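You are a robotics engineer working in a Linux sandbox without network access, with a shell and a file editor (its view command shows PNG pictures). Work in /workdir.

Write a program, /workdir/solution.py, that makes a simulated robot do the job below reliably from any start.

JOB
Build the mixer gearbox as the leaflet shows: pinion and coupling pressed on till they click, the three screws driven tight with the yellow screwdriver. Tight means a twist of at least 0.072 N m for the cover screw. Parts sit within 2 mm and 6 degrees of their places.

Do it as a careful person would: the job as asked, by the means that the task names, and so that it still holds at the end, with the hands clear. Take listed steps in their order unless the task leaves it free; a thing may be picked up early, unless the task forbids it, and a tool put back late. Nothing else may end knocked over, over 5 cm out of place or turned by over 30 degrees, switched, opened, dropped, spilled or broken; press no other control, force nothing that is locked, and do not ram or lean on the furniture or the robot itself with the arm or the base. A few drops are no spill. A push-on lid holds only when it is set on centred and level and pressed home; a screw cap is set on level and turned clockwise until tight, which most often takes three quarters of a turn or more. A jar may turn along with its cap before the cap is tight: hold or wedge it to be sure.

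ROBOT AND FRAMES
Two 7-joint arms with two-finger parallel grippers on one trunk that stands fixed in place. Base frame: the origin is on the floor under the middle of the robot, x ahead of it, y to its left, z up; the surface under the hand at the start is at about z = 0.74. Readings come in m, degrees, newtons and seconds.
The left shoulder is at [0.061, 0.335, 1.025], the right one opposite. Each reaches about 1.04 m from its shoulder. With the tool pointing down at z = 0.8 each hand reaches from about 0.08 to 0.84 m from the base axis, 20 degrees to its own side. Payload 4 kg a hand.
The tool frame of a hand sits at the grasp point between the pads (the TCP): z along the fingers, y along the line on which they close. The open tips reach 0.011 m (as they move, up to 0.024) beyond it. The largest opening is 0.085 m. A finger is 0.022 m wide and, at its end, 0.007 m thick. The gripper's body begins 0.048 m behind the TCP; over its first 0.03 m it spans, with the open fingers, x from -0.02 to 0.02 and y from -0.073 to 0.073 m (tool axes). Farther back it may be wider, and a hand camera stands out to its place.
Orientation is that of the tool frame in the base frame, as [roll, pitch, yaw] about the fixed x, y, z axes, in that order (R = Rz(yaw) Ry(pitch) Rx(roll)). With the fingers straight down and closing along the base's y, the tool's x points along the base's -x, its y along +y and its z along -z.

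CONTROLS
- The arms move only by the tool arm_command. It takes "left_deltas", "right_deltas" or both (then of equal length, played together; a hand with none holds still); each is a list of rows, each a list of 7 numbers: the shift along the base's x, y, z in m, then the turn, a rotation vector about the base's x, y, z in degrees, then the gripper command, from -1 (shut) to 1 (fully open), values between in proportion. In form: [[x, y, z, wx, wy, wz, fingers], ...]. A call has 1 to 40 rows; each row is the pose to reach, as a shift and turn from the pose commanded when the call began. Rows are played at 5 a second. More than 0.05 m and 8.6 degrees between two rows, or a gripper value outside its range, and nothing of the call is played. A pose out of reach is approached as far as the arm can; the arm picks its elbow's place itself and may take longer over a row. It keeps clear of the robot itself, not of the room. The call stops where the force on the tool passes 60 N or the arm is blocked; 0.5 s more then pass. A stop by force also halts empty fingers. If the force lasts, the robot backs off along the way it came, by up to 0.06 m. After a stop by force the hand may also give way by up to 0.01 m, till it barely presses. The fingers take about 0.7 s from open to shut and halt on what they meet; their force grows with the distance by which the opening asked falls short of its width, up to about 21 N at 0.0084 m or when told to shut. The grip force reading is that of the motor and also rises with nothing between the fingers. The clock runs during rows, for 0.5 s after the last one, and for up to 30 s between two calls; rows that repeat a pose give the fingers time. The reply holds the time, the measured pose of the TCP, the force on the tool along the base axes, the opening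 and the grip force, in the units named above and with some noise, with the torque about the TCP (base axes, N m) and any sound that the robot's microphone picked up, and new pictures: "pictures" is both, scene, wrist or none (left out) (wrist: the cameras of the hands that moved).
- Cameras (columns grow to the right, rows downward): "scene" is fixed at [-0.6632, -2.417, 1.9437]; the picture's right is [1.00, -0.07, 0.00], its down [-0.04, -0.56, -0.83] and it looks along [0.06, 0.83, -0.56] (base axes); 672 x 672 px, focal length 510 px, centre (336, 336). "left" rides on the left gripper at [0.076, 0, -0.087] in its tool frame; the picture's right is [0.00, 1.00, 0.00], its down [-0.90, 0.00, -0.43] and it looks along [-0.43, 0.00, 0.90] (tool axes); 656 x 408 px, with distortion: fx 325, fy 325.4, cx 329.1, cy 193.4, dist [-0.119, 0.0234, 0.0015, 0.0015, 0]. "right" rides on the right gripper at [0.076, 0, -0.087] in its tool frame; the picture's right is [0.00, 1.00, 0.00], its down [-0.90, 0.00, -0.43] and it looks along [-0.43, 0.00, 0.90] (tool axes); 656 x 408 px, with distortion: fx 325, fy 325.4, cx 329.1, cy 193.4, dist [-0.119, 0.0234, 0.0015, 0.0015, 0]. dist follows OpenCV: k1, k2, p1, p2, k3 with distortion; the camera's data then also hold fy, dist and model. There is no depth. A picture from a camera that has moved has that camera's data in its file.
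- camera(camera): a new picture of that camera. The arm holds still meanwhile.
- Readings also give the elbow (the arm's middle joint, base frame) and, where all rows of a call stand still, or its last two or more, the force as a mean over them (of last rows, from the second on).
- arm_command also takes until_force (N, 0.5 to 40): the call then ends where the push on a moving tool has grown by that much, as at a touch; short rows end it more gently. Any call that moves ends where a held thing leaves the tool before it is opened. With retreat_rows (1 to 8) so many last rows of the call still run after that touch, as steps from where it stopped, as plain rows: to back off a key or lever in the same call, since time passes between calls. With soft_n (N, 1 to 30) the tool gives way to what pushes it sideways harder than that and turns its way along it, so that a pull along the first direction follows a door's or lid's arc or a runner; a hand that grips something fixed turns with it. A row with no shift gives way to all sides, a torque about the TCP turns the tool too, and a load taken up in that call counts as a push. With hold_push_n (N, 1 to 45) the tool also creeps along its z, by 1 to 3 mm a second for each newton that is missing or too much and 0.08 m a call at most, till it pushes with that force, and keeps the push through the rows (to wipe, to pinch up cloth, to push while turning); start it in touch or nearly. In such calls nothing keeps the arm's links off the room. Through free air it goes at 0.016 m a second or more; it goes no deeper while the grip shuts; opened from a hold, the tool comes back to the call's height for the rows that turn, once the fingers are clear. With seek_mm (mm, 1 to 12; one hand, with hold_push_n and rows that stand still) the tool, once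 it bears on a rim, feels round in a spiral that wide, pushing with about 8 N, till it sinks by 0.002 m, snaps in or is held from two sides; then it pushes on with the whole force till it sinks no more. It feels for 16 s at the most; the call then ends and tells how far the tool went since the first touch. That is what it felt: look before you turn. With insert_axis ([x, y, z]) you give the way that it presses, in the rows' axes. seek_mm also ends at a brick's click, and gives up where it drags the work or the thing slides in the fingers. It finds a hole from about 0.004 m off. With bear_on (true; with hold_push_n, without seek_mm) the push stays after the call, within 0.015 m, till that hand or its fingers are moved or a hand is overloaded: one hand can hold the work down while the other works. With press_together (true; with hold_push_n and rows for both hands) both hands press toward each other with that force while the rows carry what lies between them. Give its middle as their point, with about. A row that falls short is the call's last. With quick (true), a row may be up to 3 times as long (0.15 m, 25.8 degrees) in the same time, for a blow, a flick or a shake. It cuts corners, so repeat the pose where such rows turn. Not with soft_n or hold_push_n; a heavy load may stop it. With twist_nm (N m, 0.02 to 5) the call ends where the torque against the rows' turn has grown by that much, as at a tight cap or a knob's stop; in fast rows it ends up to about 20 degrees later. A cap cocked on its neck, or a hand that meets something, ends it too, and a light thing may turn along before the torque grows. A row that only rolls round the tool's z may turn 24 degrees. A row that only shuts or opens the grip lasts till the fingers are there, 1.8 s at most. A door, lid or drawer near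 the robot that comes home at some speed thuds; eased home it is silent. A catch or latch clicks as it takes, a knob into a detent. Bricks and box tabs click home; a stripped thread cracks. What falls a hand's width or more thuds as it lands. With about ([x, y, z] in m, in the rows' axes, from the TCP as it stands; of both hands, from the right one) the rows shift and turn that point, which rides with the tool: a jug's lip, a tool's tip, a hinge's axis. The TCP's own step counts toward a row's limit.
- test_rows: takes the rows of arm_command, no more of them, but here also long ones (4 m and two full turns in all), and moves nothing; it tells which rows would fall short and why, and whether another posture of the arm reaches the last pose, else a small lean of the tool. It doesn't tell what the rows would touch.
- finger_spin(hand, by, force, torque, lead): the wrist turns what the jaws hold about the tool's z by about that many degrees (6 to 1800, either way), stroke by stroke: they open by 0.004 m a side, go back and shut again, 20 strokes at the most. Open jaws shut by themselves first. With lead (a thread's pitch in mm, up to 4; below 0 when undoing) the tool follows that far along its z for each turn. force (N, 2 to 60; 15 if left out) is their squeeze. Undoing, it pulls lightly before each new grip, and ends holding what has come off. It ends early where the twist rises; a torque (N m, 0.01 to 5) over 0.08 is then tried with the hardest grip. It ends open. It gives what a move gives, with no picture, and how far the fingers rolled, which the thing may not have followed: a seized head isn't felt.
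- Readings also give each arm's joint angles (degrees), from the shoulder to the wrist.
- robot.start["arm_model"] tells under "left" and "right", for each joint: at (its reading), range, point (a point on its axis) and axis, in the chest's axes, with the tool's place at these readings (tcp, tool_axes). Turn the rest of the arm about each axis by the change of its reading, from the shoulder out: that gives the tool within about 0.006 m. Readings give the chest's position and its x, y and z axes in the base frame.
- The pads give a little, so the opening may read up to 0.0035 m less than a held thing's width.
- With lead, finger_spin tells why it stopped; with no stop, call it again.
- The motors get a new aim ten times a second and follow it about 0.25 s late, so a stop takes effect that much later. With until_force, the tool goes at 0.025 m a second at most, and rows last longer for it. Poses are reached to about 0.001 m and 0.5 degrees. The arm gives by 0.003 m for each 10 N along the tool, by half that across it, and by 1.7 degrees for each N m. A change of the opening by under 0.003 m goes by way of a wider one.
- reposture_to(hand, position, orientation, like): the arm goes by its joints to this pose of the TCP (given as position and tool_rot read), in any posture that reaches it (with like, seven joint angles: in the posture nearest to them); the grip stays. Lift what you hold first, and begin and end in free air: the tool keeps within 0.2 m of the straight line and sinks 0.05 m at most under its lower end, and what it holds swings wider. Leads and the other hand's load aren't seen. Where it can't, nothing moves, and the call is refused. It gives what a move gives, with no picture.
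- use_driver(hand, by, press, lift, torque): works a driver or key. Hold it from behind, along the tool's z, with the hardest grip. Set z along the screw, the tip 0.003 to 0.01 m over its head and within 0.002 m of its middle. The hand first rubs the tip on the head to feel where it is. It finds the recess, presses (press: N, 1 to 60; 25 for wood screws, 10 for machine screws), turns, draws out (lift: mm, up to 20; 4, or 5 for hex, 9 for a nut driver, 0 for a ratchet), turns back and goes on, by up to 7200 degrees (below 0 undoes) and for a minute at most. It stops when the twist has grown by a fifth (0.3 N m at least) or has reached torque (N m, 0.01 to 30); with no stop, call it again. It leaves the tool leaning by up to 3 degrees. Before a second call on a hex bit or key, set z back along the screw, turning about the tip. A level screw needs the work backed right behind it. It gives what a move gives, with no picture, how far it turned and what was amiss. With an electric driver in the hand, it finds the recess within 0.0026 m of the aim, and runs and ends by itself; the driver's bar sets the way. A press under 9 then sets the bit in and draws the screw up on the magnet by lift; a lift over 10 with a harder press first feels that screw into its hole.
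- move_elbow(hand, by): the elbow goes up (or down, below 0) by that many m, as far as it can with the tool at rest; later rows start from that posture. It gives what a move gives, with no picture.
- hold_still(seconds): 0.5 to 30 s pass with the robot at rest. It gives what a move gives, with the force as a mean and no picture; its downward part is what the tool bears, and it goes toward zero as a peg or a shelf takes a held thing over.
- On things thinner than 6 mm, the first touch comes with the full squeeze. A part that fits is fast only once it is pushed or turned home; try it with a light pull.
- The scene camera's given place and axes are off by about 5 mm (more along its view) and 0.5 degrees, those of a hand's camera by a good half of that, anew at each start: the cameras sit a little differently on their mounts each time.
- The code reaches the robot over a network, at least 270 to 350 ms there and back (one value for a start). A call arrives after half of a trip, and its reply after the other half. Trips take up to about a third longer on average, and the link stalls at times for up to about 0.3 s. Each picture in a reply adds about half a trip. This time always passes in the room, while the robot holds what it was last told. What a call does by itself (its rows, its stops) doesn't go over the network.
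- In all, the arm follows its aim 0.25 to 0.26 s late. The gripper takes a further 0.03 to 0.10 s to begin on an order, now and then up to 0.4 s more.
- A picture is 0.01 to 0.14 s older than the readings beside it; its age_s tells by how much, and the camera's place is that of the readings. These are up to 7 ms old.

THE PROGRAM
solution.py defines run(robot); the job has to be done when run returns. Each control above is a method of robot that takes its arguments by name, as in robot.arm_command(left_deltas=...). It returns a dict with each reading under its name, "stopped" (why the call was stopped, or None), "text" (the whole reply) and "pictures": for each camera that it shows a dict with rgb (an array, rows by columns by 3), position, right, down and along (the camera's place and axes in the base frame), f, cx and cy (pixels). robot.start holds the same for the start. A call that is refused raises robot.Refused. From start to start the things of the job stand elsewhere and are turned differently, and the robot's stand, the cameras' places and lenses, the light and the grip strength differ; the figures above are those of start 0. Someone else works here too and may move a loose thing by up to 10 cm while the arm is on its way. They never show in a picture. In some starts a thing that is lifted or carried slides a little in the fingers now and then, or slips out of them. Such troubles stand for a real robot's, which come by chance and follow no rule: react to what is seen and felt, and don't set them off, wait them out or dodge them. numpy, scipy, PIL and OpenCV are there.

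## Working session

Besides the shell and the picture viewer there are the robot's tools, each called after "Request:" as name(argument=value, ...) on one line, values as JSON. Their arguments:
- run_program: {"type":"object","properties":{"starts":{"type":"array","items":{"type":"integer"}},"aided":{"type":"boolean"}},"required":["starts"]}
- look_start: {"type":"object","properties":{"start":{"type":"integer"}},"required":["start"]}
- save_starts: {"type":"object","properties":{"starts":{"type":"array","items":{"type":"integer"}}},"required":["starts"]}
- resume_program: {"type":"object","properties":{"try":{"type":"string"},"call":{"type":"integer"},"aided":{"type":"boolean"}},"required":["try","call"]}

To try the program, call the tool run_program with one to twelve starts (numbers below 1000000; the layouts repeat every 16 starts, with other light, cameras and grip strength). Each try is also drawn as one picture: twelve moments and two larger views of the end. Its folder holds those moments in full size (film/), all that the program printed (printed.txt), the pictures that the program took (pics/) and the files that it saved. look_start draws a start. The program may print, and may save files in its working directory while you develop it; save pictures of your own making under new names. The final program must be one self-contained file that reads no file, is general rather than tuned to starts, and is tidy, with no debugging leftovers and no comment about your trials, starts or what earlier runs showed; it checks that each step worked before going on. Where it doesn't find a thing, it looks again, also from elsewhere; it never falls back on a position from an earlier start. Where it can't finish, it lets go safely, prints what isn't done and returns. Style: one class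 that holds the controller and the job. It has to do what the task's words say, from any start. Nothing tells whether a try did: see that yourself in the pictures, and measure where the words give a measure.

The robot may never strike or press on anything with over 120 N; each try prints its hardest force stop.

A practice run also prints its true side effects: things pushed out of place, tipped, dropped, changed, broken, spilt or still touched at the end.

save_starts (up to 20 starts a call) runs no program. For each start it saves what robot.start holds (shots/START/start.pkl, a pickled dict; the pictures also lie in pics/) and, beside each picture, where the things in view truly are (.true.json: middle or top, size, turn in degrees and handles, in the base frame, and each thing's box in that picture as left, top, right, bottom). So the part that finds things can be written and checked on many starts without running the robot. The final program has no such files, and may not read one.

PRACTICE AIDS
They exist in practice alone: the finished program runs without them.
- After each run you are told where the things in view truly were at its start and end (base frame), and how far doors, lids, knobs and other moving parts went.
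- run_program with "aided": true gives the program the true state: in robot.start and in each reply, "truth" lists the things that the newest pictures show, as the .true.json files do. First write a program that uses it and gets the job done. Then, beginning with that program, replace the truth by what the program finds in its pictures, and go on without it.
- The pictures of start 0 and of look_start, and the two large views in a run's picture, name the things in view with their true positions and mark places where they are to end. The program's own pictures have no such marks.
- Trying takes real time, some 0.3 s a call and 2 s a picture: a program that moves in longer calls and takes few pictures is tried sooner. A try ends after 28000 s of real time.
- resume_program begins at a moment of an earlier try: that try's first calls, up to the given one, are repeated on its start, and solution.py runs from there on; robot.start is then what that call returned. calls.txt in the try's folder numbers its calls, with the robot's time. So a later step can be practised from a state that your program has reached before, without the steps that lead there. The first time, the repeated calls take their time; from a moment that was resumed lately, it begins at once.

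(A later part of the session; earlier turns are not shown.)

```bash
cd /workdir && cat src/e_find.py src/f_plan.py
```

```text
# ---------------------------------------------------------------- finding things

def covers(thing, points, margin):
    """Which of the points lie over or under the thing."""
    hull = cv2.convexHull(thing.placed(thing.shape.corners)[:, :2].astype(np.float32))[:, 0]
    normals = unit((np.roll(hull, -1, axis=0) - hull) @ [[0, -1], [1, 0]])
    return (points[..., :2] @ normals.T < (hull * normals).sum(1) + margin).all(-1)


def credible(thing):
    return thing is not None and thing.match > 0.3 and thing.evidence > 3.3


def best_views(views, point, count):
    return sorted((view for view in views if view.sees(point)), key=lambda view: np.linalg.norm(view.place - point))[:count]


def unhidden(view, pixels, things):
    """Which of the pixels show neither the fingers nor one of these things."""
    clear = view.clear.copy()
    for thing in things:
        for outline, low, high in thing.shape.prisms:
            corners = thing.placed([(*xy, z) for xy in outline for z in (low, high)])
            cv2.fillConvexPoly(clear, cv2.convexHull(np.clip(view.project(corners), -2000, 2000).astype(np.int32)), 0)
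    return lookup(cv2.erode(clear, np.ones((7, 7))), pixels) > 0.99


def specks(tones, line):
    """How much each place differs from its surroundings along a line, so that edges of that direction don't count."""
    smooth, line = cv2.GaussianBlur(tones, (0, 0), 1.0), np.ones(line)
    return (cv2.morphologyEx(smooth, cv2.MORPH_CLOSE, line) - cv2.morphologyEx(smooth, cv2.MORPH_OPEN, line)) @ [1, 2, 1]


class Bench:
    """The board and the table, with the search for what lies on them."""

    def __init__(self, board, views):
        self.board, self.top = board, board.foot[2] + BOARD.height
        self.half = BOARD.corners[:, :2].max(0)
        ahead = -self.half[0] - np.arange(0.02, 0.15, MM)
        strip = board.placed(np.stack(np.broadcast_arrays(ahead[:, None], np.linspace(-0.35, 0.35, 50), 0.0), -1))
        light = sum(view.sees(strip) * np.sign(lookup(view.tones()[..., 0], view.project(strip)) - 0.15) for view in views)
        self.table_edge = ahead[np.argmax(np.r_[light.sum(1)[:-1], -1] < 0)]

    def on_board(self, points, margin=0.0):
        return (np.abs(self.board.local(points)[..., :2]) < self.half + margin).all(-1)

    def on_table(self, points, margin=0.0):
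        return self.board.local(points)[..., 0] > self.table_edge - margin

    def ground(self, points, margin=0.0):
        return self.top - BOARD.height * ~self.on_board(points, margin) - 0.03 * ~self.on_table(points, margin)

    def area(self, height, step):
        """A grid over the board and the table round it, at this height above them."""
        grid = level_grid(self.board.foot, bearing(self.board.axes[:, 0]), self.half + (0.06, 0.08), step)
        grid[..., 2] = self.top - BOARD.height * ~self.on_board(grid) + height
        return grid

    def spots(self, shape, views, taken, count):
        """The places whose colour and size suit the shape best, leaving out those of the things that are taken."""
        size = min(shape.radius, 0.035)
        step = max(size / 6, 1 * MM)
        grid = self.area(min(0.75 * shape.height, 0.02), step)
        total, weights = np.zeros((2, *grid.shape[:2]), np.float32)
        for view in views:
            pixels, rays = view.project(grid), grid - view.place
            backed = self.on_table(grid + rays * (self.board.foot[2] - grid[..., 2:]) / rays[..., 2:], -2 * MM)
            clear = unhidden(view, pixels, taken)
            if shape is SCREW:
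                white = cv2.dilate(cv2.blur(lookup(view.colour('white'), pixels), (3, 3)), np.ones((9, 9)))
                tones = lookup(view.tones(), pixels)
                at_ends = abs(self.board.local(grid)[..., 1]) > self.half[1] - 0.015
                patch = np.minimum(np.where(at_ends, specks(tones, (19, 1)), specks(tones, (1, 19))), 0.3) * ramp(white, 0.6, 0.3)
                clear &= backed
            else:
                patch = lookup(view.colour(shape.colour), pixels) * np.where(backed, 1, 0.15).astype(np.float32)
            weight = clear * (0.3 / np.linalg.norm(rays, axis=-1)) ** 6
            total, weights = total + weight * patch, weights + weight
        response = cv2.GaussianBlur(total / (weights + 0.05), (0, 0), 0.6 * size / step)
        peaks = (response == maximum_filter(response, round(3 * size / step))) & (response > 0.04) & self.on_table(grid)
        return [grid[peaks][i] for i in np.argsort(-response[peaks])[:count] if response[peaks][i] > 0.4 * response.max()]

    def gap(self, thing, margin=0.0):
        corners = thing.placed(thing.shape.corners)
        return (corners[:, 2] - self.ground(corners, margin)).min()

    def bears(self, thing):
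        """Whether the thing rests on the board or the table, neither floating nor sunk in."""
        return self.gap(thing, 3 * MM) < 4 * MM and self.gap(thing, -3 * MM) > -4 * MM and self.on_table(thing.middle, 5 * MM)

    def locate(self, shape, spot, views, blockers=()):
        """The pose near the spot, upright, leaning or lying, in which the shape explains the pictures best."""
        if shape in (COVER, DRIVER):
            return (self.locate_cover if shape is COVER else self.locate_driver)(spot, views, blockers)
        reach = 8 * MM + 0.3 * shape.radius
        shifts = level_shifts(reach, max(1.2 * MM, 2 * shape.grain))
        levels = {self.top - BOARD.height * (not on) for on in self.on_board(spot + level_shifts(reach, reach))}
        spins = range(0, 120, 20) if shape.flats else [0]
        upright = [Thing(shape, np.array([*spot[:2], z]), turn(UP, spin)) for z in levels for spin in spins]
        fallen = []
        for tilt in shape.tilts:
            for heading in range(0, 360, 30):
                axes = turn(UP, heading) @ turn([0, 1, 0], tilt) @ turn(UP, 60)
                thing = Thing(shape, spot - axes[:, 2] * shape.height / 2, axes, (2 * MM, 8))
                lowest = thing.placed(shape.corners)[:, 2].min()
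                fallen += [thing.moved(UP * (z - lowest)) for z in levels]
        fits = []
        for guesses, favour in ((upright, 1.08), (fallen, 1.0)):
            for guess in strongest((slide(guess, views, shifts, blockers) for guess in guesses), 4):
                fit = refine(guess, views, blockers)
                if guesses is fallen:
                    fit = refine(slide(fit, views, shifts / 2, blockers), views, blockers)
                if self.bears(fit) and not any(covers(other, fit.middle, 2 * MM) for other in blockers):
                    fits.append(replace(fit, evidence=fit.evidence * (favour if guesses is upright or fit.tilt > 8 else 0.5)))
        return strongest(fits)

    def locate_cover(self, spot, views, blockers=()):
        guesses = [Thing(COVER, np.array([*spot[:2], self.top + 0.008]), turn(UP, yaw), (5 * MM, 5)) for yaw in range(0, 360, 5)]
        rough = strongest((slide(guess, views, level_shifts(0.03, 0.003), blockers, 2.5 * MM) for guess in guesses), 2)
        tipped = [slide(guess.moved(0, turn(guess.axes[:, about], angle)), views, level_shifts(0.01, 0.002), blockers, 1.5 * MM)
                  for guess in rough for about, angle in ((0, 0), (0, -8), (0, 8), (1, -6), (1, 6))]
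        return strongest(refine(refine(guess, views, blockers, 4 * MM), views, blockers) for guess in strongest(tipped, 4))

    def locate_driver(self, spot, views, blockers=()):
        guesses = [Thing(DRIVER, np.array([*spot[:2], self.top + 0.005]) - along * level(yaw),
                         turn(UP, yaw) @ turn([0, 1, 0], 86.2)) for yaw in range(0, 360, 6) for along in (0.114, 0.19)]
        rough = strongest((slide(guess, views, level_shifts(0.01, 0.0025), blockers, 2 * MM) for guess in guesses), 3)
        return strongest(refine(refine(guess, views, blockers, 5 * MM), views, blockers) for guess in rough)

    def find(self, wanted, views, fixed):
        """Those of the wanted shapes that the pictures show; screws are faint, so every likely one is given."""
        found = []
        for kind in KINDS:
            shapes, taken = [shape for shape in kind if shape in wanted], fixed + found
            if not shapes:
                continue
            spots = self.spots(shapes[0], views, taken, 16 if SCREW in kind else len(shapes) + 1)
            fits = [[self.locate(shape, spot, best_views(views, spot, 3), taken) for spot in spots] for shape in shapes]
            if SCREW in kind:
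                for fit in strongest(filter(credible, fits[0]), len(spots) + 1):
                    stud = self.locate(STUD, fit.middle, best_views(views, fit.middle, 3), taken)
                    twin = any(covers(other, fit.middle, 2 * MM) for other in found)
                    if not twin and not (stud and stud.evidence > 1.3 * fit.evidence):
                        found.append(fit)
            else:
                table = np.array([[fit.evidence if fit else 0 for fit in row] for row in fits]).reshape(len(shapes), -1)
                found += filter(credible, (fits[row][column] for row, column in zip(*linear_sum_assignment(-table))))
        return found

    def clutter(self, views, things):
        """The places of the white pegs, rails and holders that are fixed to the board."""
        grid = self.area(0.009, MM)
        total, weights = np.zeros((2, *grid.shape[:2]))
        for view in views:
            pixels = view.project(grid)
            weight = unhidden(view, pixels, things) * (0.3 / np.linalg.norm(grid - view.place, axis=-1)) ** 6
            total, weights = total + weight * lookup(view.colour('white'), pixels), weights + weight
        return grid[(total > 0.3 * weights + 0.02) & self.on_board(grid, -8 * MM)]


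def post_holes(case):
    return case.placed(np.insert(POSTS, 2, POST_TOP, axis=1) * MM)


def fit_case(case, views, search, mounts=()):
    """The case fitted to the holes in its posts, or None. The given camera mounts are adjusted along with it."""
    sightings = [(view, index, pixel) for view in views
                 for index, pixel in find_holes(view, post_holes(case), 2.6 * MM, search).items()]
    sure = np.r_[[search, search, 1 * MM if mounts else 0.05 * MM, 100 * search],
                 np.tile([2.5 * MM, 2.5 * MM, 4 * MM, *np.radians([0.3] * 3)], len(mounts))]

    def trial(values):
        for mount, part in zip(mounts, (values * sure)[4:].reshape(-1, 6)):
            mount[:] = part
        return case.moved((values * sure)[:3], turn(UP, (values * sure)[3]))

    def misses(values):
        holes = post_holes(trial(values))
        return np.array([view.project(holes[index]) - pixel for view, index, pixel in sightings]).reshape(-1, 2)

    values = np.zeros(len(sure))
    for limit in (4, 1.3, 1.3):
        values = least_squares(lambda v: np.r_[misses(v).ravel() / 0.35, v], values, loss='soft_l1', f_scale=2).x
        sightings = [sighting for sighting, miss in zip(sightings, misses(values)) if np.hypot(*miss) < limit]
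    enough = len(sightings) >= (18 if mounts else 3) and len({index for _, index, _ in sightings}) == 3
    return replace(trial(values), evidence=len(sightings)) if enough else None


# ---------------------------------------------------------------- planning grips

def filled(corners, spacing):
    """Points all through a box with these eight corners: two quadrangles, one above the other."""
    box = corners.reshape(2, 4, 3)[:, [0, 1, 3, 2]].reshape(2, 2, 2, 3)
    for axis in range(3):
        count = int(np.linalg.norm(np.diff(box, axis=axis), axis=-1).max() / spacing) + 2
        box = np.linspace(box.take(0, axis), box.take(1, axis), count, axis=axis)
    return box.reshape(-1, 3)


@lru_cache(maxsize=None)
def hand_underside(lean, opening_mm):
    """The lowest points of the hand, from the TCP, at heading 0."""
    body = [((-40, 40), (-40, 40), (-150, -72)), ((59, 100), (-15, 15), (-130, -69)), ((-56, -33), (-19, 19), (-118, -82)),
            ((-52, 83), (-53, 53), (-175, -127)), ((-52, 52), (-52, 52), (-370, -150))]
    points = [filled(box, 3 * MM) for box in finger_boxes(opening_mm * MM)]
    points += [filled(np.array([(x, y, z) for x in xs for y, z in rectangle(*ys, *zs)]) * MM, 7 * MM) for xs, ys, zs in body]
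    points = np.vstack(points) @ tool_axes(0, lean).T
    points = points[np.argsort(points[:, 2])]
    size = np.where(np.linalg.norm(points, axis=1, keepdims=True) < 0.04, 1.5 * MM, 5 * MM)
    return points[np.unique((np.round(points[:, :2] / size) * size) @ [1, 1e4], return_index=True)[1]]


def tops(thing, points):
    """The height of the thing's top over these points; 0 beside it."""
    start, down, heights = thing.local(points * [1, 1, 0] + 2 * UP), -thing.axes[2], np.zeros(points.shape[:-1])
    for normals, limits in thing.shape.faces:
        slope = normals @ down + 1e-12
        reach = (limits - start @ normals.T) / slope
        enter = np.where(slope < 0, reach, 0).max(-1)
        heights = np.maximum(heights, (2 - enter) * (enter < np.where(slope > 0, reach, 2).min(-1)))
    return heights


class Relief:
    """The heights of all that is on the bench, grown by several margins, for keeping the hand clear of it."""
    MARGINS = (1, 2, 4, 8)

    def __init__(self, bench, things, clutter):
        self.bench, self.grid = bench, level_grid(bench.board.foot, 0, (0.4, 0.6), MM)
        behind = bench.board.local(self.grid)[..., 0] - bench.half[0] - 0.02
        leaflet = bench.board.foot[2] + np.minimum(behind * np.tan(np.radians(62)), 0.28)
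        heights = np.where(behind > 0, leaflet, 0)
        heights[self.cells(clutter)] = bench.top + 0.0105
        for thing in things:
            rows, columns = self.cells(thing.placed(thing.shape.corners))
            window = np.s_[rows.min():rows.max() + 1, columns.min():columns.max() + 1]
            heights[window] = np.maximum(heights[window], tops(thing, self.grid[window]))
        self.taken = heights > 0
        ground = bench.ground(self.grid) + 1.3 * MM
        self.layers = [cv2.dilate(np.maximum(ground, heights + min(margin, 3) * MM).astype(np.float32),
                                  cv2.getStructuringElement(cv2.MORPH_ELLIPSE, (2 * margin + 1,) * 2)) for margin in self.MARGINS]

    def cells(self, points):
        return tuple(np.clip(((points[..., i] - self.grid[0, 0, i]) / MM + 0.5).astype(int), 0, self.grid.shape[i] - 1) for i in (0, 1))

    def room(self, positions, headings, lean, opening):
        """How many of the margins the hand keeps at each of these places."""
        axes = np.stack([level(headings), level(headings + 90), UP + 0 * positions], 1)
        points = positions[:, None] + hand_underside(round(lean), round(opening / MM)) @ axes
        near = points[..., 2] < self.layers[-1][self.cells(points)]
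        owners, points = np.nonzero(near)[0], points[near]
        return sum(np.bincount(owners, points[:, 2] < layer[self.cells(points)], len(headings)) == 0 for layer in self.layers)

    def free_spots(self, radius, count):
        """Places on the board with most room round them."""
        free = self.bench.on_board(self.grid) & ~self.taken
        space = np.minimum(cv2.distanceTransform(free.astype(np.uint8), cv2.DIST_L2, 5) * MM, radius + 0.04)
        score = space - 0.05 * np.linalg.norm(self.grid[..., :2] - (0.47, 0), axis=-1)
        spots = []
        for _ in range(count):
            best = np.unravel_index(score.argmax(), score.shape)
            if space[best] > radius + 0.01:
                spots.append(np.array([*self.grid[best][:2], self.bench.top]))
            score[np.linalg.norm(self.grid - self.grid[best], axis=-1) < 0.09] = -1
        return spots


@dataclass
class Grip:
    """A way to hold a thing: held is the thing in tool axes, foot its place and pitch its tilt about the jaws' line."""
    held: Thing
    foot: np.ndarray
    width: float
    headings: np.ndarray
    lean: float
    pitch: float
    cost: float


@dataclass
class Reach:
    """A pose of a hand, with the posture and the opening that go with it."""
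    hand: str
    pose: np.ndarray
    posture: tuple
    opening: float
    cost: float


@dataclass
class Plan:
    grip: Grip
    take: Reach
    put: Reach
    goal: Thing


def grips(thing):
    """The ways to grip the thing as it stands or lies, the most promising first."""
    shape, found = thing.shape, []
    if shape.flats and thing.tilt < 20:
        choices = [np.array([bearing(thing.axes @ level(flat)) - 90]) for flat in shape.flats]
    elif thing.tilt < 1:
        choices = [np.arange(0.0, 360, 10)]
    else:
        choices = [np.array([bearing(thing.axis) + half]) for half in (0, 180)]
    for headings in choices:
        out, across = level(headings[0]), level(headings[0] + 90)
        squared = thing.moved(0, turn(out, np.degrees(np.arcsin(thing.axis @ across))))
        pitch = np.degrees(np.arctan2(squared.axis @ out, squared.axis[2]))
        leans = [lean for lean in range(-30, 66, 5) if -35 < lean - pitch < 96 and (thing.tilt > 20 or abs(lean) <= 30)]
        for rank, (low, high) in enumerate(shape.holds):
            extent = shape.corners[np.isclose(shape.corners[:, 2], high)] @ (across @ squared.axes)
            width, tip = np.ptp(extent), finger_tip(np.ptp(extent))
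            ledge = np.hypot(*shape.corners[shape.corners[:, 2] <= low + 1e-6, :2].T).max() > width / 2 + 1.5 * MM + 0.004 * (shape is COUPLING)
            band = squared.placed(np.outer(np.linspace(low, high, 12), UP)) + across * (extent.max() + extent.min()) / 2
            pad = np.array([(x, 0, z) for x in (-0.011, 0.011) for z in (tip, tip - 0.038)])
            for lean, side, depth in product(leans, (0, -4, 4, -7.5, 7.5), (-2, 0, 1, 2, 3, 4, 5, 6.5, 8)):
                axes = tool_axes(headings[0], lean)
                position = band.mean(0) - axes @ [side * MM, 0, tip - depth * MM]
                on_pad = (band - position) @ axes
                contact = ramp(np.minimum(0.011 - abs(on_pad[:, 0]), tip - on_pad[:, 2]), 0, 2.5 * MM).mean()
                if contact * (high - low) < 2.5 * MM or ledge and squared.local(position + pad @ axes.T)[:, 2].min() < low + 1.2 * MM:
                    continue
                cost = (4 * max(0, 1 - contact * max(1, (high - low) / 0.009)) + (abs(lean) + abs(lean - pitch)) / 25
                        + abs(side) / 10 + abs(depth - 4.9) / 20 + rank)
                held = Thing(shape, (squared.foot - position) @ axes, axes.T @ squared.axes)
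                found.append(Grip(held, squared.foot, width, headings, lean, pitch, cost))
    return sorted(found, key=lambda grip: grip.cost)


def overhead(pose, ceiling, held=None):
    """The pose, raised if need be until the hand and what it holds are above the ceiling."""
    lean = pose[..., 4].flat[0]
    lowest = hand_underside(round(lean), 0)[:, 2].min()
    if held:
        lowest = min(lowest, (held.placed(held.shape.corners) @ tool_axes(0, lean)[2]).min())
    return raised(pose, np.maximum(0, ceiling - lowest - pose[..., 2]))


class Planner:
    """Chooses hand, grip and poses for taking a thing from where it lies to one of some goals."""
    CROWDING = np.array([np.inf, 3, 1.5, 0.5, 0])
    POSTURES = {USUAL: 0, (0, True): 2, (45, True): 3, (45, False): 3}
    TAKING = {7 * MM: 0, 4.5 * MM: 0.5, 3 * MM: 1.5}
    PUTTING = {3 * MM: 0}

    def __init__(self, relief, ceiling, poses):
        self.relief, self.ceiling, self.poses, self.strains = relief, ceiling, poses, {}

    def strain(self, hand, positions, headings, lean, held):
        """What these poses cost the arm in each of the postures."""
        poses, other = hand_pose(hand, positions, headings, lean), HANDS[hand == 'left']
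        wrists = positions - WRIST_TO_TCP * tool_axes(headings, lean)[..., 2]
        apart = np.min([np.linalg.norm((points - PARKED[other])[:, :2], axis=1) for points in (positions, wrists)], axis=0)
        effort = abs(poses[:, 3] - self.poses[hand][3]) / 400 + np.linalg.norm(positions - self.poses[hand][:3], axis=1)
        costs = []
        for posture, extra in self.POSTURES.items():
            high = raised(overhead(poses, self.ceiling, held), 0 if posture == USUAL else SWING)
            slack = ease(hand, np.stack([poses, high]), posture).min(0)
            costs.append(np.where((slack > 0) & (apart > 0.27), 2 * ramp(slack, 20, 0) + effort + extra, np.inf))
        return np.array(costs)

    def reaches(self, grip, foot, headings, lean, gaps, limits):
        """For each hand, the best way within its limit to hold the thing with its foot at this place."""
        positions = foot - tool_axes(headings, lean) @ grip.held.foot
        key = (*np.round(foot, 2), headings[0], len(headings), lean, grip.width)
        if key not in self.strains:
            self.strains[key] = {hand: self.strain(hand, positions, headings, lean, grip.held) for hand in HANDS}
        strains = self.strains[key]
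        tried = np.any([strains[hand].min(0) < limit for hand, limit in limits.items()], axis=0)
        crowding = np.full((len(gaps), len(headings)), np.inf)
        if tried.any():
            room = self.relief.room(positions[tried], headings[tried], lean, grip.width)
            tried[tried], room = room > 0, room[room > 0]
            for row, (gap, extra) in zip(crowding, gaps.items()):
                opened = self.relief.room(positions[tried], headings[tried], lean, grip.width + 2 * gap)
                row[tried] = self.CROWDING[np.minimum(room, opened)] + extra
        best = {}
        for hand, limit in limits.items():
            costs = strains[hand].min(0) + crowding.min(0)
            i = costs.argmin()
            if costs[i] < limit:
                best[hand] = Reach(hand, hand_pose(hand, positions[i], headings[i], lean), list(self.POSTURES)[strains[hand][:, i].argmin()],
                                   grip.width + 2 * list(gaps)[crowding[:, i].argmin()], costs[i])
        return best

    def puts(self, grip, goal, loosely, limits):
        """The ways to bring the gripped thing to the goal; loosely, it may be set down with some tilt left."""
        lean, foot, shape = grip.lean - grip.pitch, goal.foot, goal.shape
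        spare = lean - np.clip(lean, -30, 65) if loosely else 0
        if abs(spare) > shape.steady:
            return {}
        if loosely:
            foot = foot - UP * (shape.corners @ (tool_axes(0, lean - spare) @ grip.held.axes)[2]).min()
        headings = np.arange(0.0, 360, 10)
        if shape is COVER:
            headings = np.array([bearing(goal.axes[:, 0]) - bearing(tool_axes(0, lean) @ grip.held.axes[:, 0])])
        extra = abs(spare) / 6
        found = self.reaches(grip, foot, headings, lean - spare, self.PUTTING, {hand: limit - extra for hand, limit in limits.items()})
        return {hand: replace(reach, cost=reach.cost + extra) for hand, reach in found.items()}

    def resting_places(self, shape, axes):
        return [Thing(shape, spot, axes) for spot in self.relief.free_spots(shape.radius, 5)]

    def rest(self, hand, grip, axes):
        """The best way to set down what the hand holds, and where; None if there is none."""
        ways = [(put, goal) for goal in self.resting_places(grip.held.shape, axes)
                for put in self.puts(grip, goal, True, {hand: 30}).values()]
        return min(ways, key=lambda way: way[0].cost, default=None)

    def plan(self, thing, goals, loosely=False):
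        best, limit = None, 30
        for grip in grips(thing):
            if grip.cost > limit:
                break
            takes = self.reaches(grip, grip.foot, grip.headings, grip.lean, self.TAKING, dict.fromkeys(HANDS, limit - grip.cost))
            for goal in goals if takes else ():
                limits = {hand: limit - grip.cost - take.cost for hand, take in takes.items()}
                for hand, put in self.puts(grip, goal, loosely, limits).items():
                    if grip.cost + takes[hand].cost + put.cost < limit:
                        best, limit = Plan(grip, takes[hand], put, goal), grip.cost + takes[hand].cost + put.cost - 0.2
        return best
```

```bash
cd /workdir && cat src/g_job.py dev/tail.py dev/off.py
```

```text
# ---------------------------------------------------------------- the controller and the job

class GearboxBuilder:
    ATTEMPTS = 6
    HOVER = 0.055

    def __init__(self, robot):
        self.robot, self.reading = robot, dict(robot.start)
        self.aim = {hand: self.measured(hand) for hand in HANDS}
        self.heading = {hand: bearing(self.aim[hand][0] - shoulder(hand)) + 180 - SIDE[hand] * self.joints(hand)[6] for hand in HANDS}
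        self.posture = dict.fromkeys(HANDS, USUAL)
        self.opening = dict.fromkeys(HANDS, FULLY_OPEN)
        self.holding = dict.fromkeys(HANDS)
        self.mounts = {hand: np.zeros(6) for hand in HANDS}
        self.bench = self.case = self.clutter = None
        self.ceiling = 0.885
        self.wanted = [seat.shape for seat in GEAR_TRAIN + SCREW_SEATS + [COUPLING_SEAT]] + [DRIVER]
        self.loose, self.mounted, self.views = [], [], []

    # ------------------------------------------------------------ moving

    def call(self, control, **arguments):
        self.reading.update(getattr(self.robot, control)(**arguments))

    def measured(self, hand):
        return (np.array(self.reading[hand + '_position']),
                Rotation.from_euler('xyz', self.reading[hand + '_tool_rot'], degrees=True).as_matrix())

    def joints(self, hand):
        return np.array(self.reading[hand + '_joint angles'])

    def swivel(self, hand):
        position, axes = self.measured(hand)
        _, up, out = elbow_frame(hand, position - WRIST_TO_TCP * axes[:, 2])
        upper_arm = self.reading[hand + '_elbow'] - shoulder(hand)
        return np.degrees(np.arctan2(upper_arm @ out, upper_arm @ up))

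    def pose(self, hand):
        position, axes = self.aim[hand]
        heading = self.heading[hand] + wrap(bearing(axes[:, 1]) - 90 - self.heading[hand])
        return np.array([*position, heading, np.degrees(np.arctan2(-axes[:, 2] @ level(heading), -axes[2, 2]))])

    def miss(self, hand, pose):
        return np.linalg.norm(self.measured(hand)[0] - pose[:3])

    def fingers(self, hand):
        return 2 * self.opening[hand] / FULLY_OPEN - 1

    def path(self, hand, stops, step=0.045):
        here, poses = self.pose(hand), []
        for stop in stops:
            way = stop - here
            count = int(max(np.linalg.norm(way[:3]) / step, np.hypot(*way[3:]) / 8)) + 1
            poses += [here + way * (i + 1) / count for i in range(count)] + [stop]
            here = stop
        return poses + [here]

    def play(self, paths, pictures='none', **options):
        """Moves the hands through their poses together. Returns False if they were stopped on the way."""
        count = max(map(len, paths.values()))
        for first in range(0, count, 40):
            rows = {}
            for hand, path in paths.items():
                position, axes = self.aim[hand]
                part = (path + path[-1:] * count)[first:min(first + 40, count)]
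                turns = [Rotation.from_matrix(tool_axes(*pose[3:]) @ axes.T).as_rotvec(degrees=True) for pose in part]
                rows[hand + '_deltas'] = [[float(value) for value in (*(pose[:3] - position), *rotation, self.fingers(hand))]
                                          for pose, rotation in zip(part, turns)]
                self.aim[hand], self.heading[hand] = (part[-1][:3], tool_axes(*part[-1][3:])), part[-1][3]
            self.call('arm_command', pictures=pictures if first + 40 >= count else 'none', **rows, **options)
            for hand in paths:
                if self.reading['stopped'] or self.miss(hand, self.pose(hand)) > 0.008:
                    self.resume(hand)
            if self.reading['stopped']:
                return False
        return True

    def resume(self, hand):
        """Takes the measured pose for the commanded one, after a call that ended in a place of its own."""
        self.aim[hand] = self.measured(hand)
        if self.posture[hand] == USUAL:
            self.heading[hand] = bearing(self.aim[hand][0] - shoulder(hand)) + 180 - SIDE[hand] * self.joints(hand)[6]

    def move(self, hand, *stops, step=0.045, **options):
        if not self.play({hand: self.path(hand, stops, step)}, **options):
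            raise Trouble('the move was stopped: ' + self.reading['stopped'])

    def settle(self, hand, pose, tolerance):
        """Goes to the pose and corrects until the hand is there within the tolerance."""
        self.move(hand, pose, step=0.02)
        for _ in range(5):
            if self.miss(hand, pose) < tolerance:
                break
            self.aim[hand] = 0.7 * self.measured(hand)[0] + 0.3 * self.aim[hand][0], self.aim[hand][1]
            self.move(hand, pose)
        if self.miss(hand, pose) > 3 * MM:
            raise Trouble('the hand does not get to its place')

    def push_down(self, hand, force, rows, **options):
        self.call('arm_command', hold_push_n=force, insert_axis=[0, 0, -1], **options,
                  **{hand + '_deltas': [[0, 0, 0, 0, 0, 0, self.fingers(hand)]] * rows})
        self.resume(hand)

    def set_fingers(self, hand, opening):
        self.opening[hand] = opening
        self.move(hand, self.pose(hand))

    def overhead(self, hand, pose):
        return overhead(pose, self.ceiling, self.holding[hand] and self.holding[hand].held)

    def reposture(self, hand, pose, posture):
        self.move(hand, raised(self.overhead(hand, self.pose(hand)), SWING))
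        orientation = Rotation.from_matrix(tool_axes(*pose[3:])).as_euler('xyz', degrees=True)
        try:
            self.call('reposture_to', hand=hand, position=pose[:3].tolist(), orientation=orientation.tolist(),
                      like=joint_angles(hand, pose, *posture)[0].tolist())
        except self.robot.Refused as refusal:
            raise Trouble(f'the arm cannot change its posture: {refusal}')
        self.posture[hand], self.heading[hand] = posture, pose[3]
        self.resume(hand)

    def tidy_posture(self, hand):
        """Brings the arm back to its usual posture if it has drifted from it. Tells whether it had."""
        q = self.joints(hand)
        drifted = self.posture[hand] != USUAL or q[1] < 0 or q[5] < 0 or abs(q[4]) > 120 or abs(self.swivel(hand)) > 65
        if drifted:
            home = np.array([0.52, 0.27 * SIDE[hand], 1.03])
            self.reposture(hand, hand_pose(hand, home, 180, 0), (15, False))
            self.posture[hand] = USUAL
        return drifted

    def travel(self, hand, pose, posture=USUAL):
        """Takes the hand to the pose over the top of everything, with the other one out of the way."""
        self.park(HANDS[hand == 'left'])
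        here, above = self.pose(hand), self.overhead(hand, pose)
        if posture != USUAL:
            pose = pose + [0, 0, 0, 360 * round((here[3] - pose[3]) / 360), 0]
        way = pose - here
        if posture == self.posture[hand] and np.hypot(*way[:2]) < 0.012 and np.hypot(*way[3:]) < 6:
            self.move(hand, pose)
        elif posture != USUAL:
            self.reposture(hand, raised(self.overhead(hand, pose), SWING), posture)
            self.move(hand, pose)
        else:
            self.tidy_posture(hand)
            self.move(hand, self.overhead(hand, self.pose(hand)), above)
            if self.tidy_posture(hand):
                self.move(hand, above)
            if self.miss(hand, above) > 0.01:
                raise Trouble('the place is out of reach')
            self.move(hand, pose)

    def park(self, hand):
        if self.miss(hand, PARKED[hand]) > 0.02:
            self.tidy_posture(hand)
            self.move(hand, self.overhead(hand, self.pose(hand)), hand_pose(hand, PARKED[hand], 180, 0))

    # ------------------------------------------------------------ looking

    def view(self, hand):
        return View(self.reading['pictures'][hand], self.mounts[hand], self.reading[hand + '_grip_width'])

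    def look(self, hand):
        self.call('camera', camera=hand)
        return self.view(hand)

    def look_at(self, hand, target, distance, facing, lean):
        self.travel(hand, viewpoint(hand, target, distance, bearing(target - shoulder(hand)) + facing, lean))
        return self.look(hand)

    def survey(self, centre, turned_by):
        """Pictures of the whole bench, taken with both hands side by side."""
        views = []
        for hand in HANDS:
            self.opening[hand] = FULLY_OPEN
            self.tidy_posture(hand)
        for x, y in ((-0.155, 0.3), (-0.155, 0.1), (0.04, 0.1), (0.04, 0.3)):
            stations = {hand: viewpoint(hand, centre + [x, y - 0.4 * (hand == 'right'), 0], 0.3, 180 - SIDE[hand] * turned_by, 25)
                        for hand in HANDS}
            paths = {hand: self.path(hand, [self.overhead(hand, self.pose(hand)), stations[hand]]) for hand in HANDS}
            if not self.play(paths, pictures='wrist'):
                raise Trouble('the survey was stopped: ' + self.reading['stopped'])
            views += [self.view(hand) for hand in HANDS]
        return views

    def find_bench(self):
        """Finds the board and the case, and learns from the holes in its posts how the cameras sit on the hands."""
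        views = [View(self.robot.start['pictures']['scene'], np.zeros(6))] + [self.view(hand) for hand in HANDS]
        centre, yaw = find_board(views, BOARD_TOP, 2 * BOARD.corners.max(0)) or (np.array([0.57, 0, BOARD_TOP]), 0)
        for turned_by in (0, 30):
            self.views = self.survey(centre, turned_by)
            centre, yaw = find_board(self.views, BOARD_TOP, 2 * BOARD.corners.max(0)) or (centre, yaw)
            guess = Thing(CASE, centre + CASE_ON_BOARD * level(yaw), turn(UP, yaw - 90))
            views = self.views + [self.look_at(hand, guess.foot + POST_TOP * MM * UP, 0.21, facing, lean)
                                  for hand in HANDS for facing, lean in ((70, 5), (180, 20), (290, 5))]
            self.case = fit_case(guess, views, 0.025, list(self.mounts.values()))
            if self.case:
                board = Thing(BOARD, self.case.foot - CASE_ON_BOARD * level(yaw) - BOARD.height * UP, self.case.axes @ turn(UP, 90))
                self.bench = Bench(refine(board, self.views, [self.case], 4 * MM), self.views)
                self.ceiling = self.bench.top + 0.13
                return
        raise Trouble('the gear case was not found')

    def fixed(self):
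        return [self.case] + self.mounted

    def take_stock(self):
        self.loose = self.bench.find(self.wanted, self.views, self.fixed())
        self.clutter = self.bench.clutter(self.views, self.fixed() + self.loose)

    def pick_out(self, shape):
        """The loose thing of this shape; if there is none, the bench is looked over again, from other sides too."""
        for turned_by in (None, 0, 30, -30):
            if turned_by is not None:
                self.views = self.survey(self.bench.board.foot + BOARD.height * UP, turned_by)
                self.take_stock()
            thing = strongest(thing for thing in self.loose if thing.shape is shape)
            if thing:
                return thing
        raise Trouble(f'the {shape.name} was not found')

    def relocate(self, thing, view):
        """The loose thing as a close picture shows it; it is struck off the list if it is not there any more."""
        self.loose.remove(thing)
        others = self.fixed() + self.loose
        fit = refine(slide(thing, [view], level_shifts(6 * MM, 0.75 * MM), others), [view], others)
        if not credible(fit):
            raise Trouble(f'the {thing.shape.name} is not where it was seen')
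        if thing.tilt > 1:
            views = [view] + best_views(self.views, thing.middle, 2)
            fit = refine(refine(thing, views, others), views, others)
        self.loose.append(fit)
        return fit

    # ------------------------------------------------------------ handling

    def planner(self, without=None):
        things = [thing for thing in self.fixed() + self.loose if thing is not without]
        return Planner(Relief(self.bench, things, self.clutter), self.ceiling, {hand: self.pose(hand) for hand in HANDS})

    def plan(self, thing, goal):
        """A plan for taking the thing to the goal, or else to a free spot where it stands upright."""
        planner = self.planner(thing)
        plan = planner.plan(thing, [goal]) if thing.tilt < (20 if thing.shape is COVER else 1) or thing.shape is SCREW else None
        plan = plan or planner.plan(thing, planner.resting_places(thing.shape, goal.axes), loosely=True)
        if not plan:
            raise Trouble(f'there is no way to grip the {thing.shape.name}')
        return plan

    def fetch(self, goal):
        """Picks up a part for the goal and returns the plan that it was gripped for."""
        thing = self.pick_out(goal.shape)
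        plan = self.plan(thing, goal)
        for _ in range(3):
            take = plan.take
            self.opening[take.hand] = min(take.opening + 0.02, FULLY_OPEN)
            self.travel(take.hand, raised(take.pose, self.HOVER), take.posture)
            thing = self.relocate(thing, self.look(take.hand))
            plan = self.plan(thing, goal)
            if plan.take.hand == take.hand and abs(wrap(plan.take.pose[3] - take.pose[3])) < 25:
                break
        self.grasp(plan.take, plan.grip, thing)
        return plan

    def grasp(self, take, grip, thing):
        hand, clear = take.hand, thing.placed(thing.shape.corners)[:, 2].max() + 0.028 - take.pose[2]
        self.opening[hand] = take.opening
        self.travel(hand, raised(take.pose, self.HOVER), take.posture)
        pose = np.array([*take.pose[:3], *self.pose(hand)[3:]])
        self.settle(hand, raised(pose, min(clear, 0.03)), (take.opening - grip.width) / 6)
        self.loose.remove(thing)
        if not self.play({hand: self.path(hand, [pose], 0.008)}, until_force=5) and self.miss(hand, pose) > 2.5 * MM:
            raise Trouble(f'the fingers met something beside the {thing.shape.name}')
        self.set_fingers(hand, 0)
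        position, axes = self.measured(hand)
        foot = (grip.foot - position) @ axes
        self.holding[hand] = replace(grip, held=replace(grip.held, foot=np.array([foot[0], grip.held.foot[1], foot[2]])))
        self.check_grip(hand)
        self.move(hand, raised(pose, 0.02), self.overhead(hand, raised(pose, 0.02)))
        self.check_grip(hand)

    def check_grip(self, hand):
        grip = self.holding[hand]
        if not -4.5 * MM < self.reading[hand + '_grip_width'] - grip.width < 3.5 * MM:
            raise Trouble(f'the {grip.held.shape.name} is not in the fingers as it should be')

    def in_hand(self, hand):
        """The held thing, where it is in the room."""
        position, axes = self.measured(hand)
        held = self.holding[hand].held
        return replace(held, foot=position + axes @ held.foot, axes=axes @ held.axes)

    def release(self, hand):
        self.set_fingers(hand, self.holding[hand].width + 6 * MM)
        self.holding[hand] = None
        self.move(hand, raised(self.pose(hand), 0.02), step=0.01)
        self.move(hand, self.overhead(hand, self.pose(hand)))

    def set_down(self, put, goal):
        """Stands the held part on the board."""
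        self.travel(put.hand, raised(put.pose, 0.02), put.posture)
        self.check_grip(put.hand)
        self.play({put.hand: self.path(put.hand, [raised(self.pose(put.hand), -0.023)], 0.003)}, until_force=1.5)
        stood = self.in_hand(put.hand)
        self.release(put.hand)
        self.loose.append(replace(goal, foot=np.array([*stood.foot[:2], goal.foot[2]]), axes=turn(UP, bearing(stood.axes[:, 0]))))

    def goal(self, seat):
        return Thing(seat.shape, self.case.placed(np.array([*seat.xy, seat.height]) * MM), self.case.axes)

    def insert(self, put, seat):
        """Feels the held part onto its seat and presses it home."""
        hand, orientation, lift = put.hand, put.pose[3:], (seat.entry - seat.height + 2) * MM
        self.travel(hand, raised(put.pose, lift + 0.012), put.posture)
        orientation = self.pose(hand)[3:]
        for seek in (3, 4, 5):
            self.check_hold(hand)
            goal = self.goal(seat)
            pose = np.array([*goal.foot - tool_axes(*orientation) @ self.holding[hand].held.foot, *orientation])
            self.settle(hand, raised(pose, lift), 0.6 * MM)
            self.push_down(hand, seat.push, 5, seek_mm=seek)
            self.check_grip(hand)
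            if 'snap' in self.reading['text'] if seat.clicks else self.in_hand(hand).foot[2] - goal.foot[2] < 1.5 * MM:
                return
            self.move(hand, raised(self.pose(hand), 0.004), step=0.002)
            self.move(hand, raised(self.pose(hand), pose[2] + lift + 0.012 - self.pose(hand)[2]), step=0.01)
        raise Trouble(f'the {seat.shape.name} does not go onto its seat')

    def check_hold(self, hand):
        self.check_grip(hand)
        self.look(hand)

    def inspect(self, hand, seat):
        """Checks that the part sits on its seat, and where the case stands now."""
        self.opening[hand] = FULLY_OPEN
        view = self.look_at(hand, self.case.foot + 0.08 * UP, 0.2, 180, 15)
        self.mounted.append(self.goal(seat))
        self.wanted.remove(seat.shape)

    def recover(self):
        """Gets the hands free and up: what one still holds is stood on the board."""
        for hand in HANDS:
            self.move(hand, self.overhead(hand, self.pose(hand)), step=0.015)
            if self.holding[hand] and self.reading[hand + '_grip_width'] > 3 * MM:
                found = self.planner().rest(hand, self.holding[hand], self.case.axes)
                if found:
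                    self.set_down(*found)
            self.holding[hand] = None

    def mount(self, seat):
        for _ in range(self.ATTEMPTS):
            try:
                goal = self.goal(seat)
                plan = self.fetch(goal)
                if plan.goal is not goal:
                    self.set_down(plan.put, plan.goal)
                    continue
                self.insert(plan.put, seat)
                self.release(plan.put.hand)
                self.inspect(plan.put.hand, seat)
                return
            except Trouble as trouble:
                print(f'{seat.shape.name}: {trouble}')
                self.recover()
        raise Trouble(f'the {seat.shape.name} is not mounted')

    # ------------------------------------------------------------ the job

    def build(self):
        self.find_bench()
        self.take_stock()
        for seat in GEAR_TRAIN + SCREW_SEATS:
            self.mount(seat)
        self.mount(COUPLING_SEAT)
        for hand in HANDS:
            self.park(hand)


def run(robot):
    GearboxBuilder(robot).build()


# ================= dev logging
import pickle, time as _time, traceback
np.set_printoptions(precision=1, suppress=True, linewidth=200)
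_LOG = open('log.txt', 'w')
def log(*a): print(*a, file=_LOG, flush=True)
_TN = {'pinion':'brass pinion','bearing':'ball bearing','coupling':'drive coupling','screw':'cover screw','cover':'gearbox cover','screwdriver':'cross screwdriver','case':'gear case'}
def _pk(t): return None if t is None else (t.shape.name, t.foot, t.axes, t.slack)
class Dev(GearboxBuilder):
    n = 0; calls = 0; t0 = _time.time(); truth = []; stack = []
    def call(self, control, **a):
        super().call(control, **a); self.calls += 1; r = self.reading
        if 'truth' in r and r.get('pictures'): self.truth = r['truth']
        extra = [l[:230] for l in r['text'].split('\n') if not l.startswith(('time','left_','right_','chest','left joints','right joints','hardest','stops so','stopped in','picture','pics'))and l.strip()]
        odd = r.get('stopped') or control not in ('arm_command','camera') or 'hold_push_n' in a or any(k in r['text'] for k in ('heard','out of reach'))
        if odd and control != 'camera':
            h = a.get('hand') or ('left' if 'left_deltas' in a else 'right')
            log('     #%d t%.0f %s %s'%(self.calls, r['time'], control, h[0]), {k:v for k,v in a.items() if k in('hold_push_n','seek_mm','until_force','twist_nm')}, np.array(r[h+'_position'])*1000, 'F', r[h+'_force'], 'T', r[h+'_ft_torque'], 'w%.1f'%(r[h+'_grip_width']*1000), 'q', np.round(r[h+'_joint angles']).astype(int), (r['stopped'] or '')[:100], extra)
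    def view(self, hand):
        v = super().view(hand); self.n += 1; g = self.holding[hand]
        pickle.dump({'pic': self.reading['pictures'][hand], 'hand': hand, 'mount': self.mounts[hand].copy(), 'read': {k:x for k,x in self.reading.items() if k not in('pictures','text')},
                     'case': _pk(self.case), 'loose': [_pk(t) for t in self.loose], 'mounted': [_pk(t) for t in self.mounted], 'held': _pk(g and self.in_hand(hand))},
                    open('v_%03d_%s.pkl'%(self.n, '-'.join(self.stack[-2:])), 'wb'))
        return v
    def err(self, t):
        c = [q for q in self.truth if q['name'] == _TN.get(t.shape.name, t.shape.name)]
        if not c: return '?'
        q = min(c, key=lambda q: np.linalg.norm(q['centre'] - t.middle))
        return 'err %s tilt %.0f/%s' % ((t.middle - q['centre']) * 1000, t.tilt, q['tilt'])
def _wrap(name, after=None):
    def f(self, *a, **k):
        self.stack.append(name)
        try: r = getattr(GearboxBuilder, name)(self, *a, **k)
        except Trouble as e:
            if not getattr(e, 'told', 0): log('  !! %s #%d v%d: %s' % (name, self.calls, self.n, e)); e.told = 1
            raise
        finally: self.stack.pop()
        if after: after(self, r, *a)
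        return r
    if hasattr(GearboxBuilder, name): setattr(Dev, name, f)
def _fmt(r): return '%s%d/%d%s'%(r.hand[0], r.pose[3]-bearing(r.pose[:3]-shoulder(r.hand)), r.pose[4], '' if r.posture==USUAL else r.posture)
_wrap('survey'); _wrap('recover'); _wrap('check_hold'); _wrap('fetch'); _wrap('insert'); _wrap('look_at')
_wrap('find_bench', lambda s, r: log('case', s.case.foot*1000, s.err(s.case), s.case.evidence))
_wrap('take_stock', lambda s, r: log('stock', ' '.join('%s(%d,%d)%s%.0f' % (t.shape.name[:3], *((t.middle-s.case.foot)[:2]*1000), 't%.0f '%t.tilt if t.tilt>1 else '', t.evidence) for t in s.loose)))
_wrap('relocate', lambda s, r, *a: log('   seen v%d %s m%.2f e%.1f'%(s.n, r.shape.name, r.match, r.evidence), s.err(r)))
_wrap('grasp', lambda s, r, take, grip, thing: log('   grasp', _fmt(take), 'w %.1f/%.1f open %.0f'%(s.reading[take.hand+'_grip_width']*1000, grip.width*1000, take.opening*1000), 'held', s.holding[take.hand].held.foot*1000, 'plan', grip.held.foot*1000, 'q', np.round(s.joints(take.hand)).astype(int)))
_wrap('insert', lambda s, r, put, seat: log('   insert', _fmt(put), 'foot-goal', (s.in_hand(put.hand).foot-s.goal(seat).foot)*1000))
_wrap('set_down', lambda s, r, put, goal: log('   set down', _fmt(put), goal.foot*1000))
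_wrap('inspect', lambda s, r, hand, seat: log('   inspect v%d'%s.n, s.err(s.goal(seat)), '| case', s.err(s.case)))
_wrap('mount', lambda s, r, seat: log('MOUNTED', seat.shape.name, 't%.0f rt%.0f #%d'%(s.reading['time'], _time.time()-s.t0, s.calls)))
def run(robot):
    job = Dev(robot)
    try: job.build()
    except Exception: log(traceback.format_exc()); print('FAILED')
    log('END t%.0f rt%.0f'%(job.reading['time'], _time.time()-job.t0))
import sys,glob,pickle,json,os
src=''.join(open(f).read() for f in sorted(glob.glob('/workdir/src/[a-z]_*.py')))
exec(compile(src,'/workdir/src_all.py','exec')); open('/workdir/src_all.py','w').write(src)
from PIL import Image
np.set_printoptions(precision=4,suppress=True,linewidth=170)
def loadrun(d,pat='*',mounts=None):
    mounts=mounts or {h:np.zeros(6) for h in HANDS}; out=[]
    for f in sorted(glob.glob(f'{d}/v_*_{pat}.pkl')):
        k=pickle.load(open(f,'rb')); h=k['hand']; v=View(k['pic'],mounts[h],k['read'][h+'_grip_width']); v.hand=h; v.name=os.path.basename(f)[2:-4]; v.read=k['read']; out.append(v)
    return out,mounts
def things(d): return json.load(open(d+'/things.json'))
def mont(ims,cols,f='/tmp/a.png'):
    h=max(i.shape[0] for i in ims); w=max(i.shape[1] for i in ims); W=np.zeros((h*-(-len(ims)//cols),w*cols,3),np.uint8)
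    for k,i in enumerate(ims): W[k//cols*h:k//cols*h+i.shape[0],k%cols*w:k%cols*w+i.shape[1]]=i if i.ndim==3 else i[...,None]
    Image.fromarray(W).save(f)
CASES=[(.64,0),(.59,.05),(.69,-.05),(.64,-.1),(.59,0),(.59,0),(.69,-.1),(.59,.1),(.49,-.05),(.54,0),(.49,.05),(.64,-.05),(.64,-.05),(.59,-.1),(.69,0),(.69,-.1)]
SH={'brass pinion':PINION,'white gear':WHITE_GEAR,'blue gear':BLUE_GEAR,'black gear':BLACK_GEAR,'long bush':LONG_BUSH,'short bush':SHORT_BUSH,'ball bearing':BEARING,'drive coupling':COUPLING,'cover screw':SCREW,'gearbox cover':COVER}
def draw(view,things,centre=None,half=None,size=240,blockers=(),text=None):
    if not isinstance(things,(list,tuple)): things=[things]
    t=things[0]; centre=t.middle if centre is None else centre; half=half or max(t.shape.radius,t.shape.height/2)*1.5+.004
    c=view.project(centre); h=half*view.scale(centre); k=size/2/h
    im=cv2.warpAffine(view.rgb,np.array([[k,0,size/2-k*c[0]],[0,k,size/2-k*c[1]]]),(size,size),flags=cv2.INTER_CUBIC)
    for t in things:
        for p in (t.outline(view,blockers)[1]-c)*k+size/2: cv2.circle(im,tuple(np.round(p*4).astype(int)),3,(255,0,0),-1,cv2.LINE_AA,2)
    if text: cv2.putText(im,text,(2,12),0,.42,(255,255,0),1)
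    return im
def loadcal(s,run='020'):
    d=f'/workdir/runs/{run}_start{s}'; x,m=pickle.load(open(d+'/cal.pkl','rb')); return d,x,m,loadrun(d,'*',m)[0]
NAME={s.name:s for k in KINDS for s in k}; NAME['case']=CASE
def unpk(t): return None if t is None else Thing(NAME[t[0]],t[1],t[2],t[3])
def lv(d,n,mounts=None):
    f=glob.glob(f'{d}/v_{n:03d}_*.pkl')[0]; k=pickle.load(open(f,'rb')); h=k['hand']; v=View(k['pic'],mounts[h] if mounts else k['mount'],k['read'][h+'_grip_width']); v.hand=h; v.read=k['read']; v.name=os.path.basename(f)[2:-4]
    v.case=unpk(k['case']); v.loose=[unpk(t) for t in k['loose']]; v.mounted=[unpk(t) for t in k['mounted']]; v.held=unpk(k['held']); return v
def lastmounts(d):
    m={}
    for f in sorted(glob.glob(f'{d}/v_*.pkl'))[::-1]:
        k=pickle.load(open(f,'rb')); m.setdefault(k['hand'],k['mount'])
        if len(m)==2: return m
def full(v,things=()):
    im=v.rgb.copy()
    for t in things:
        for p in t.outline(v)[1]: cv2.circle(im,tuple(np.round(p*4).astype(int)),2,(255,0,0),-1,cv2.LINE_AA,2)
    cv2.putText(im,v.name,(2,12),0,.45,(255,255,0),1); return im
def benchof(d):
    m=lastmounts(d); sv=[lv(d,i,m) for i in range(3,11)]; case=lv(d,17).case
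    return sv,case,Bench(refine(Thing(BOARD,case.foot-[.0256,0,.014],np.eye(3)),sv,[case],4*MM),sv)
```

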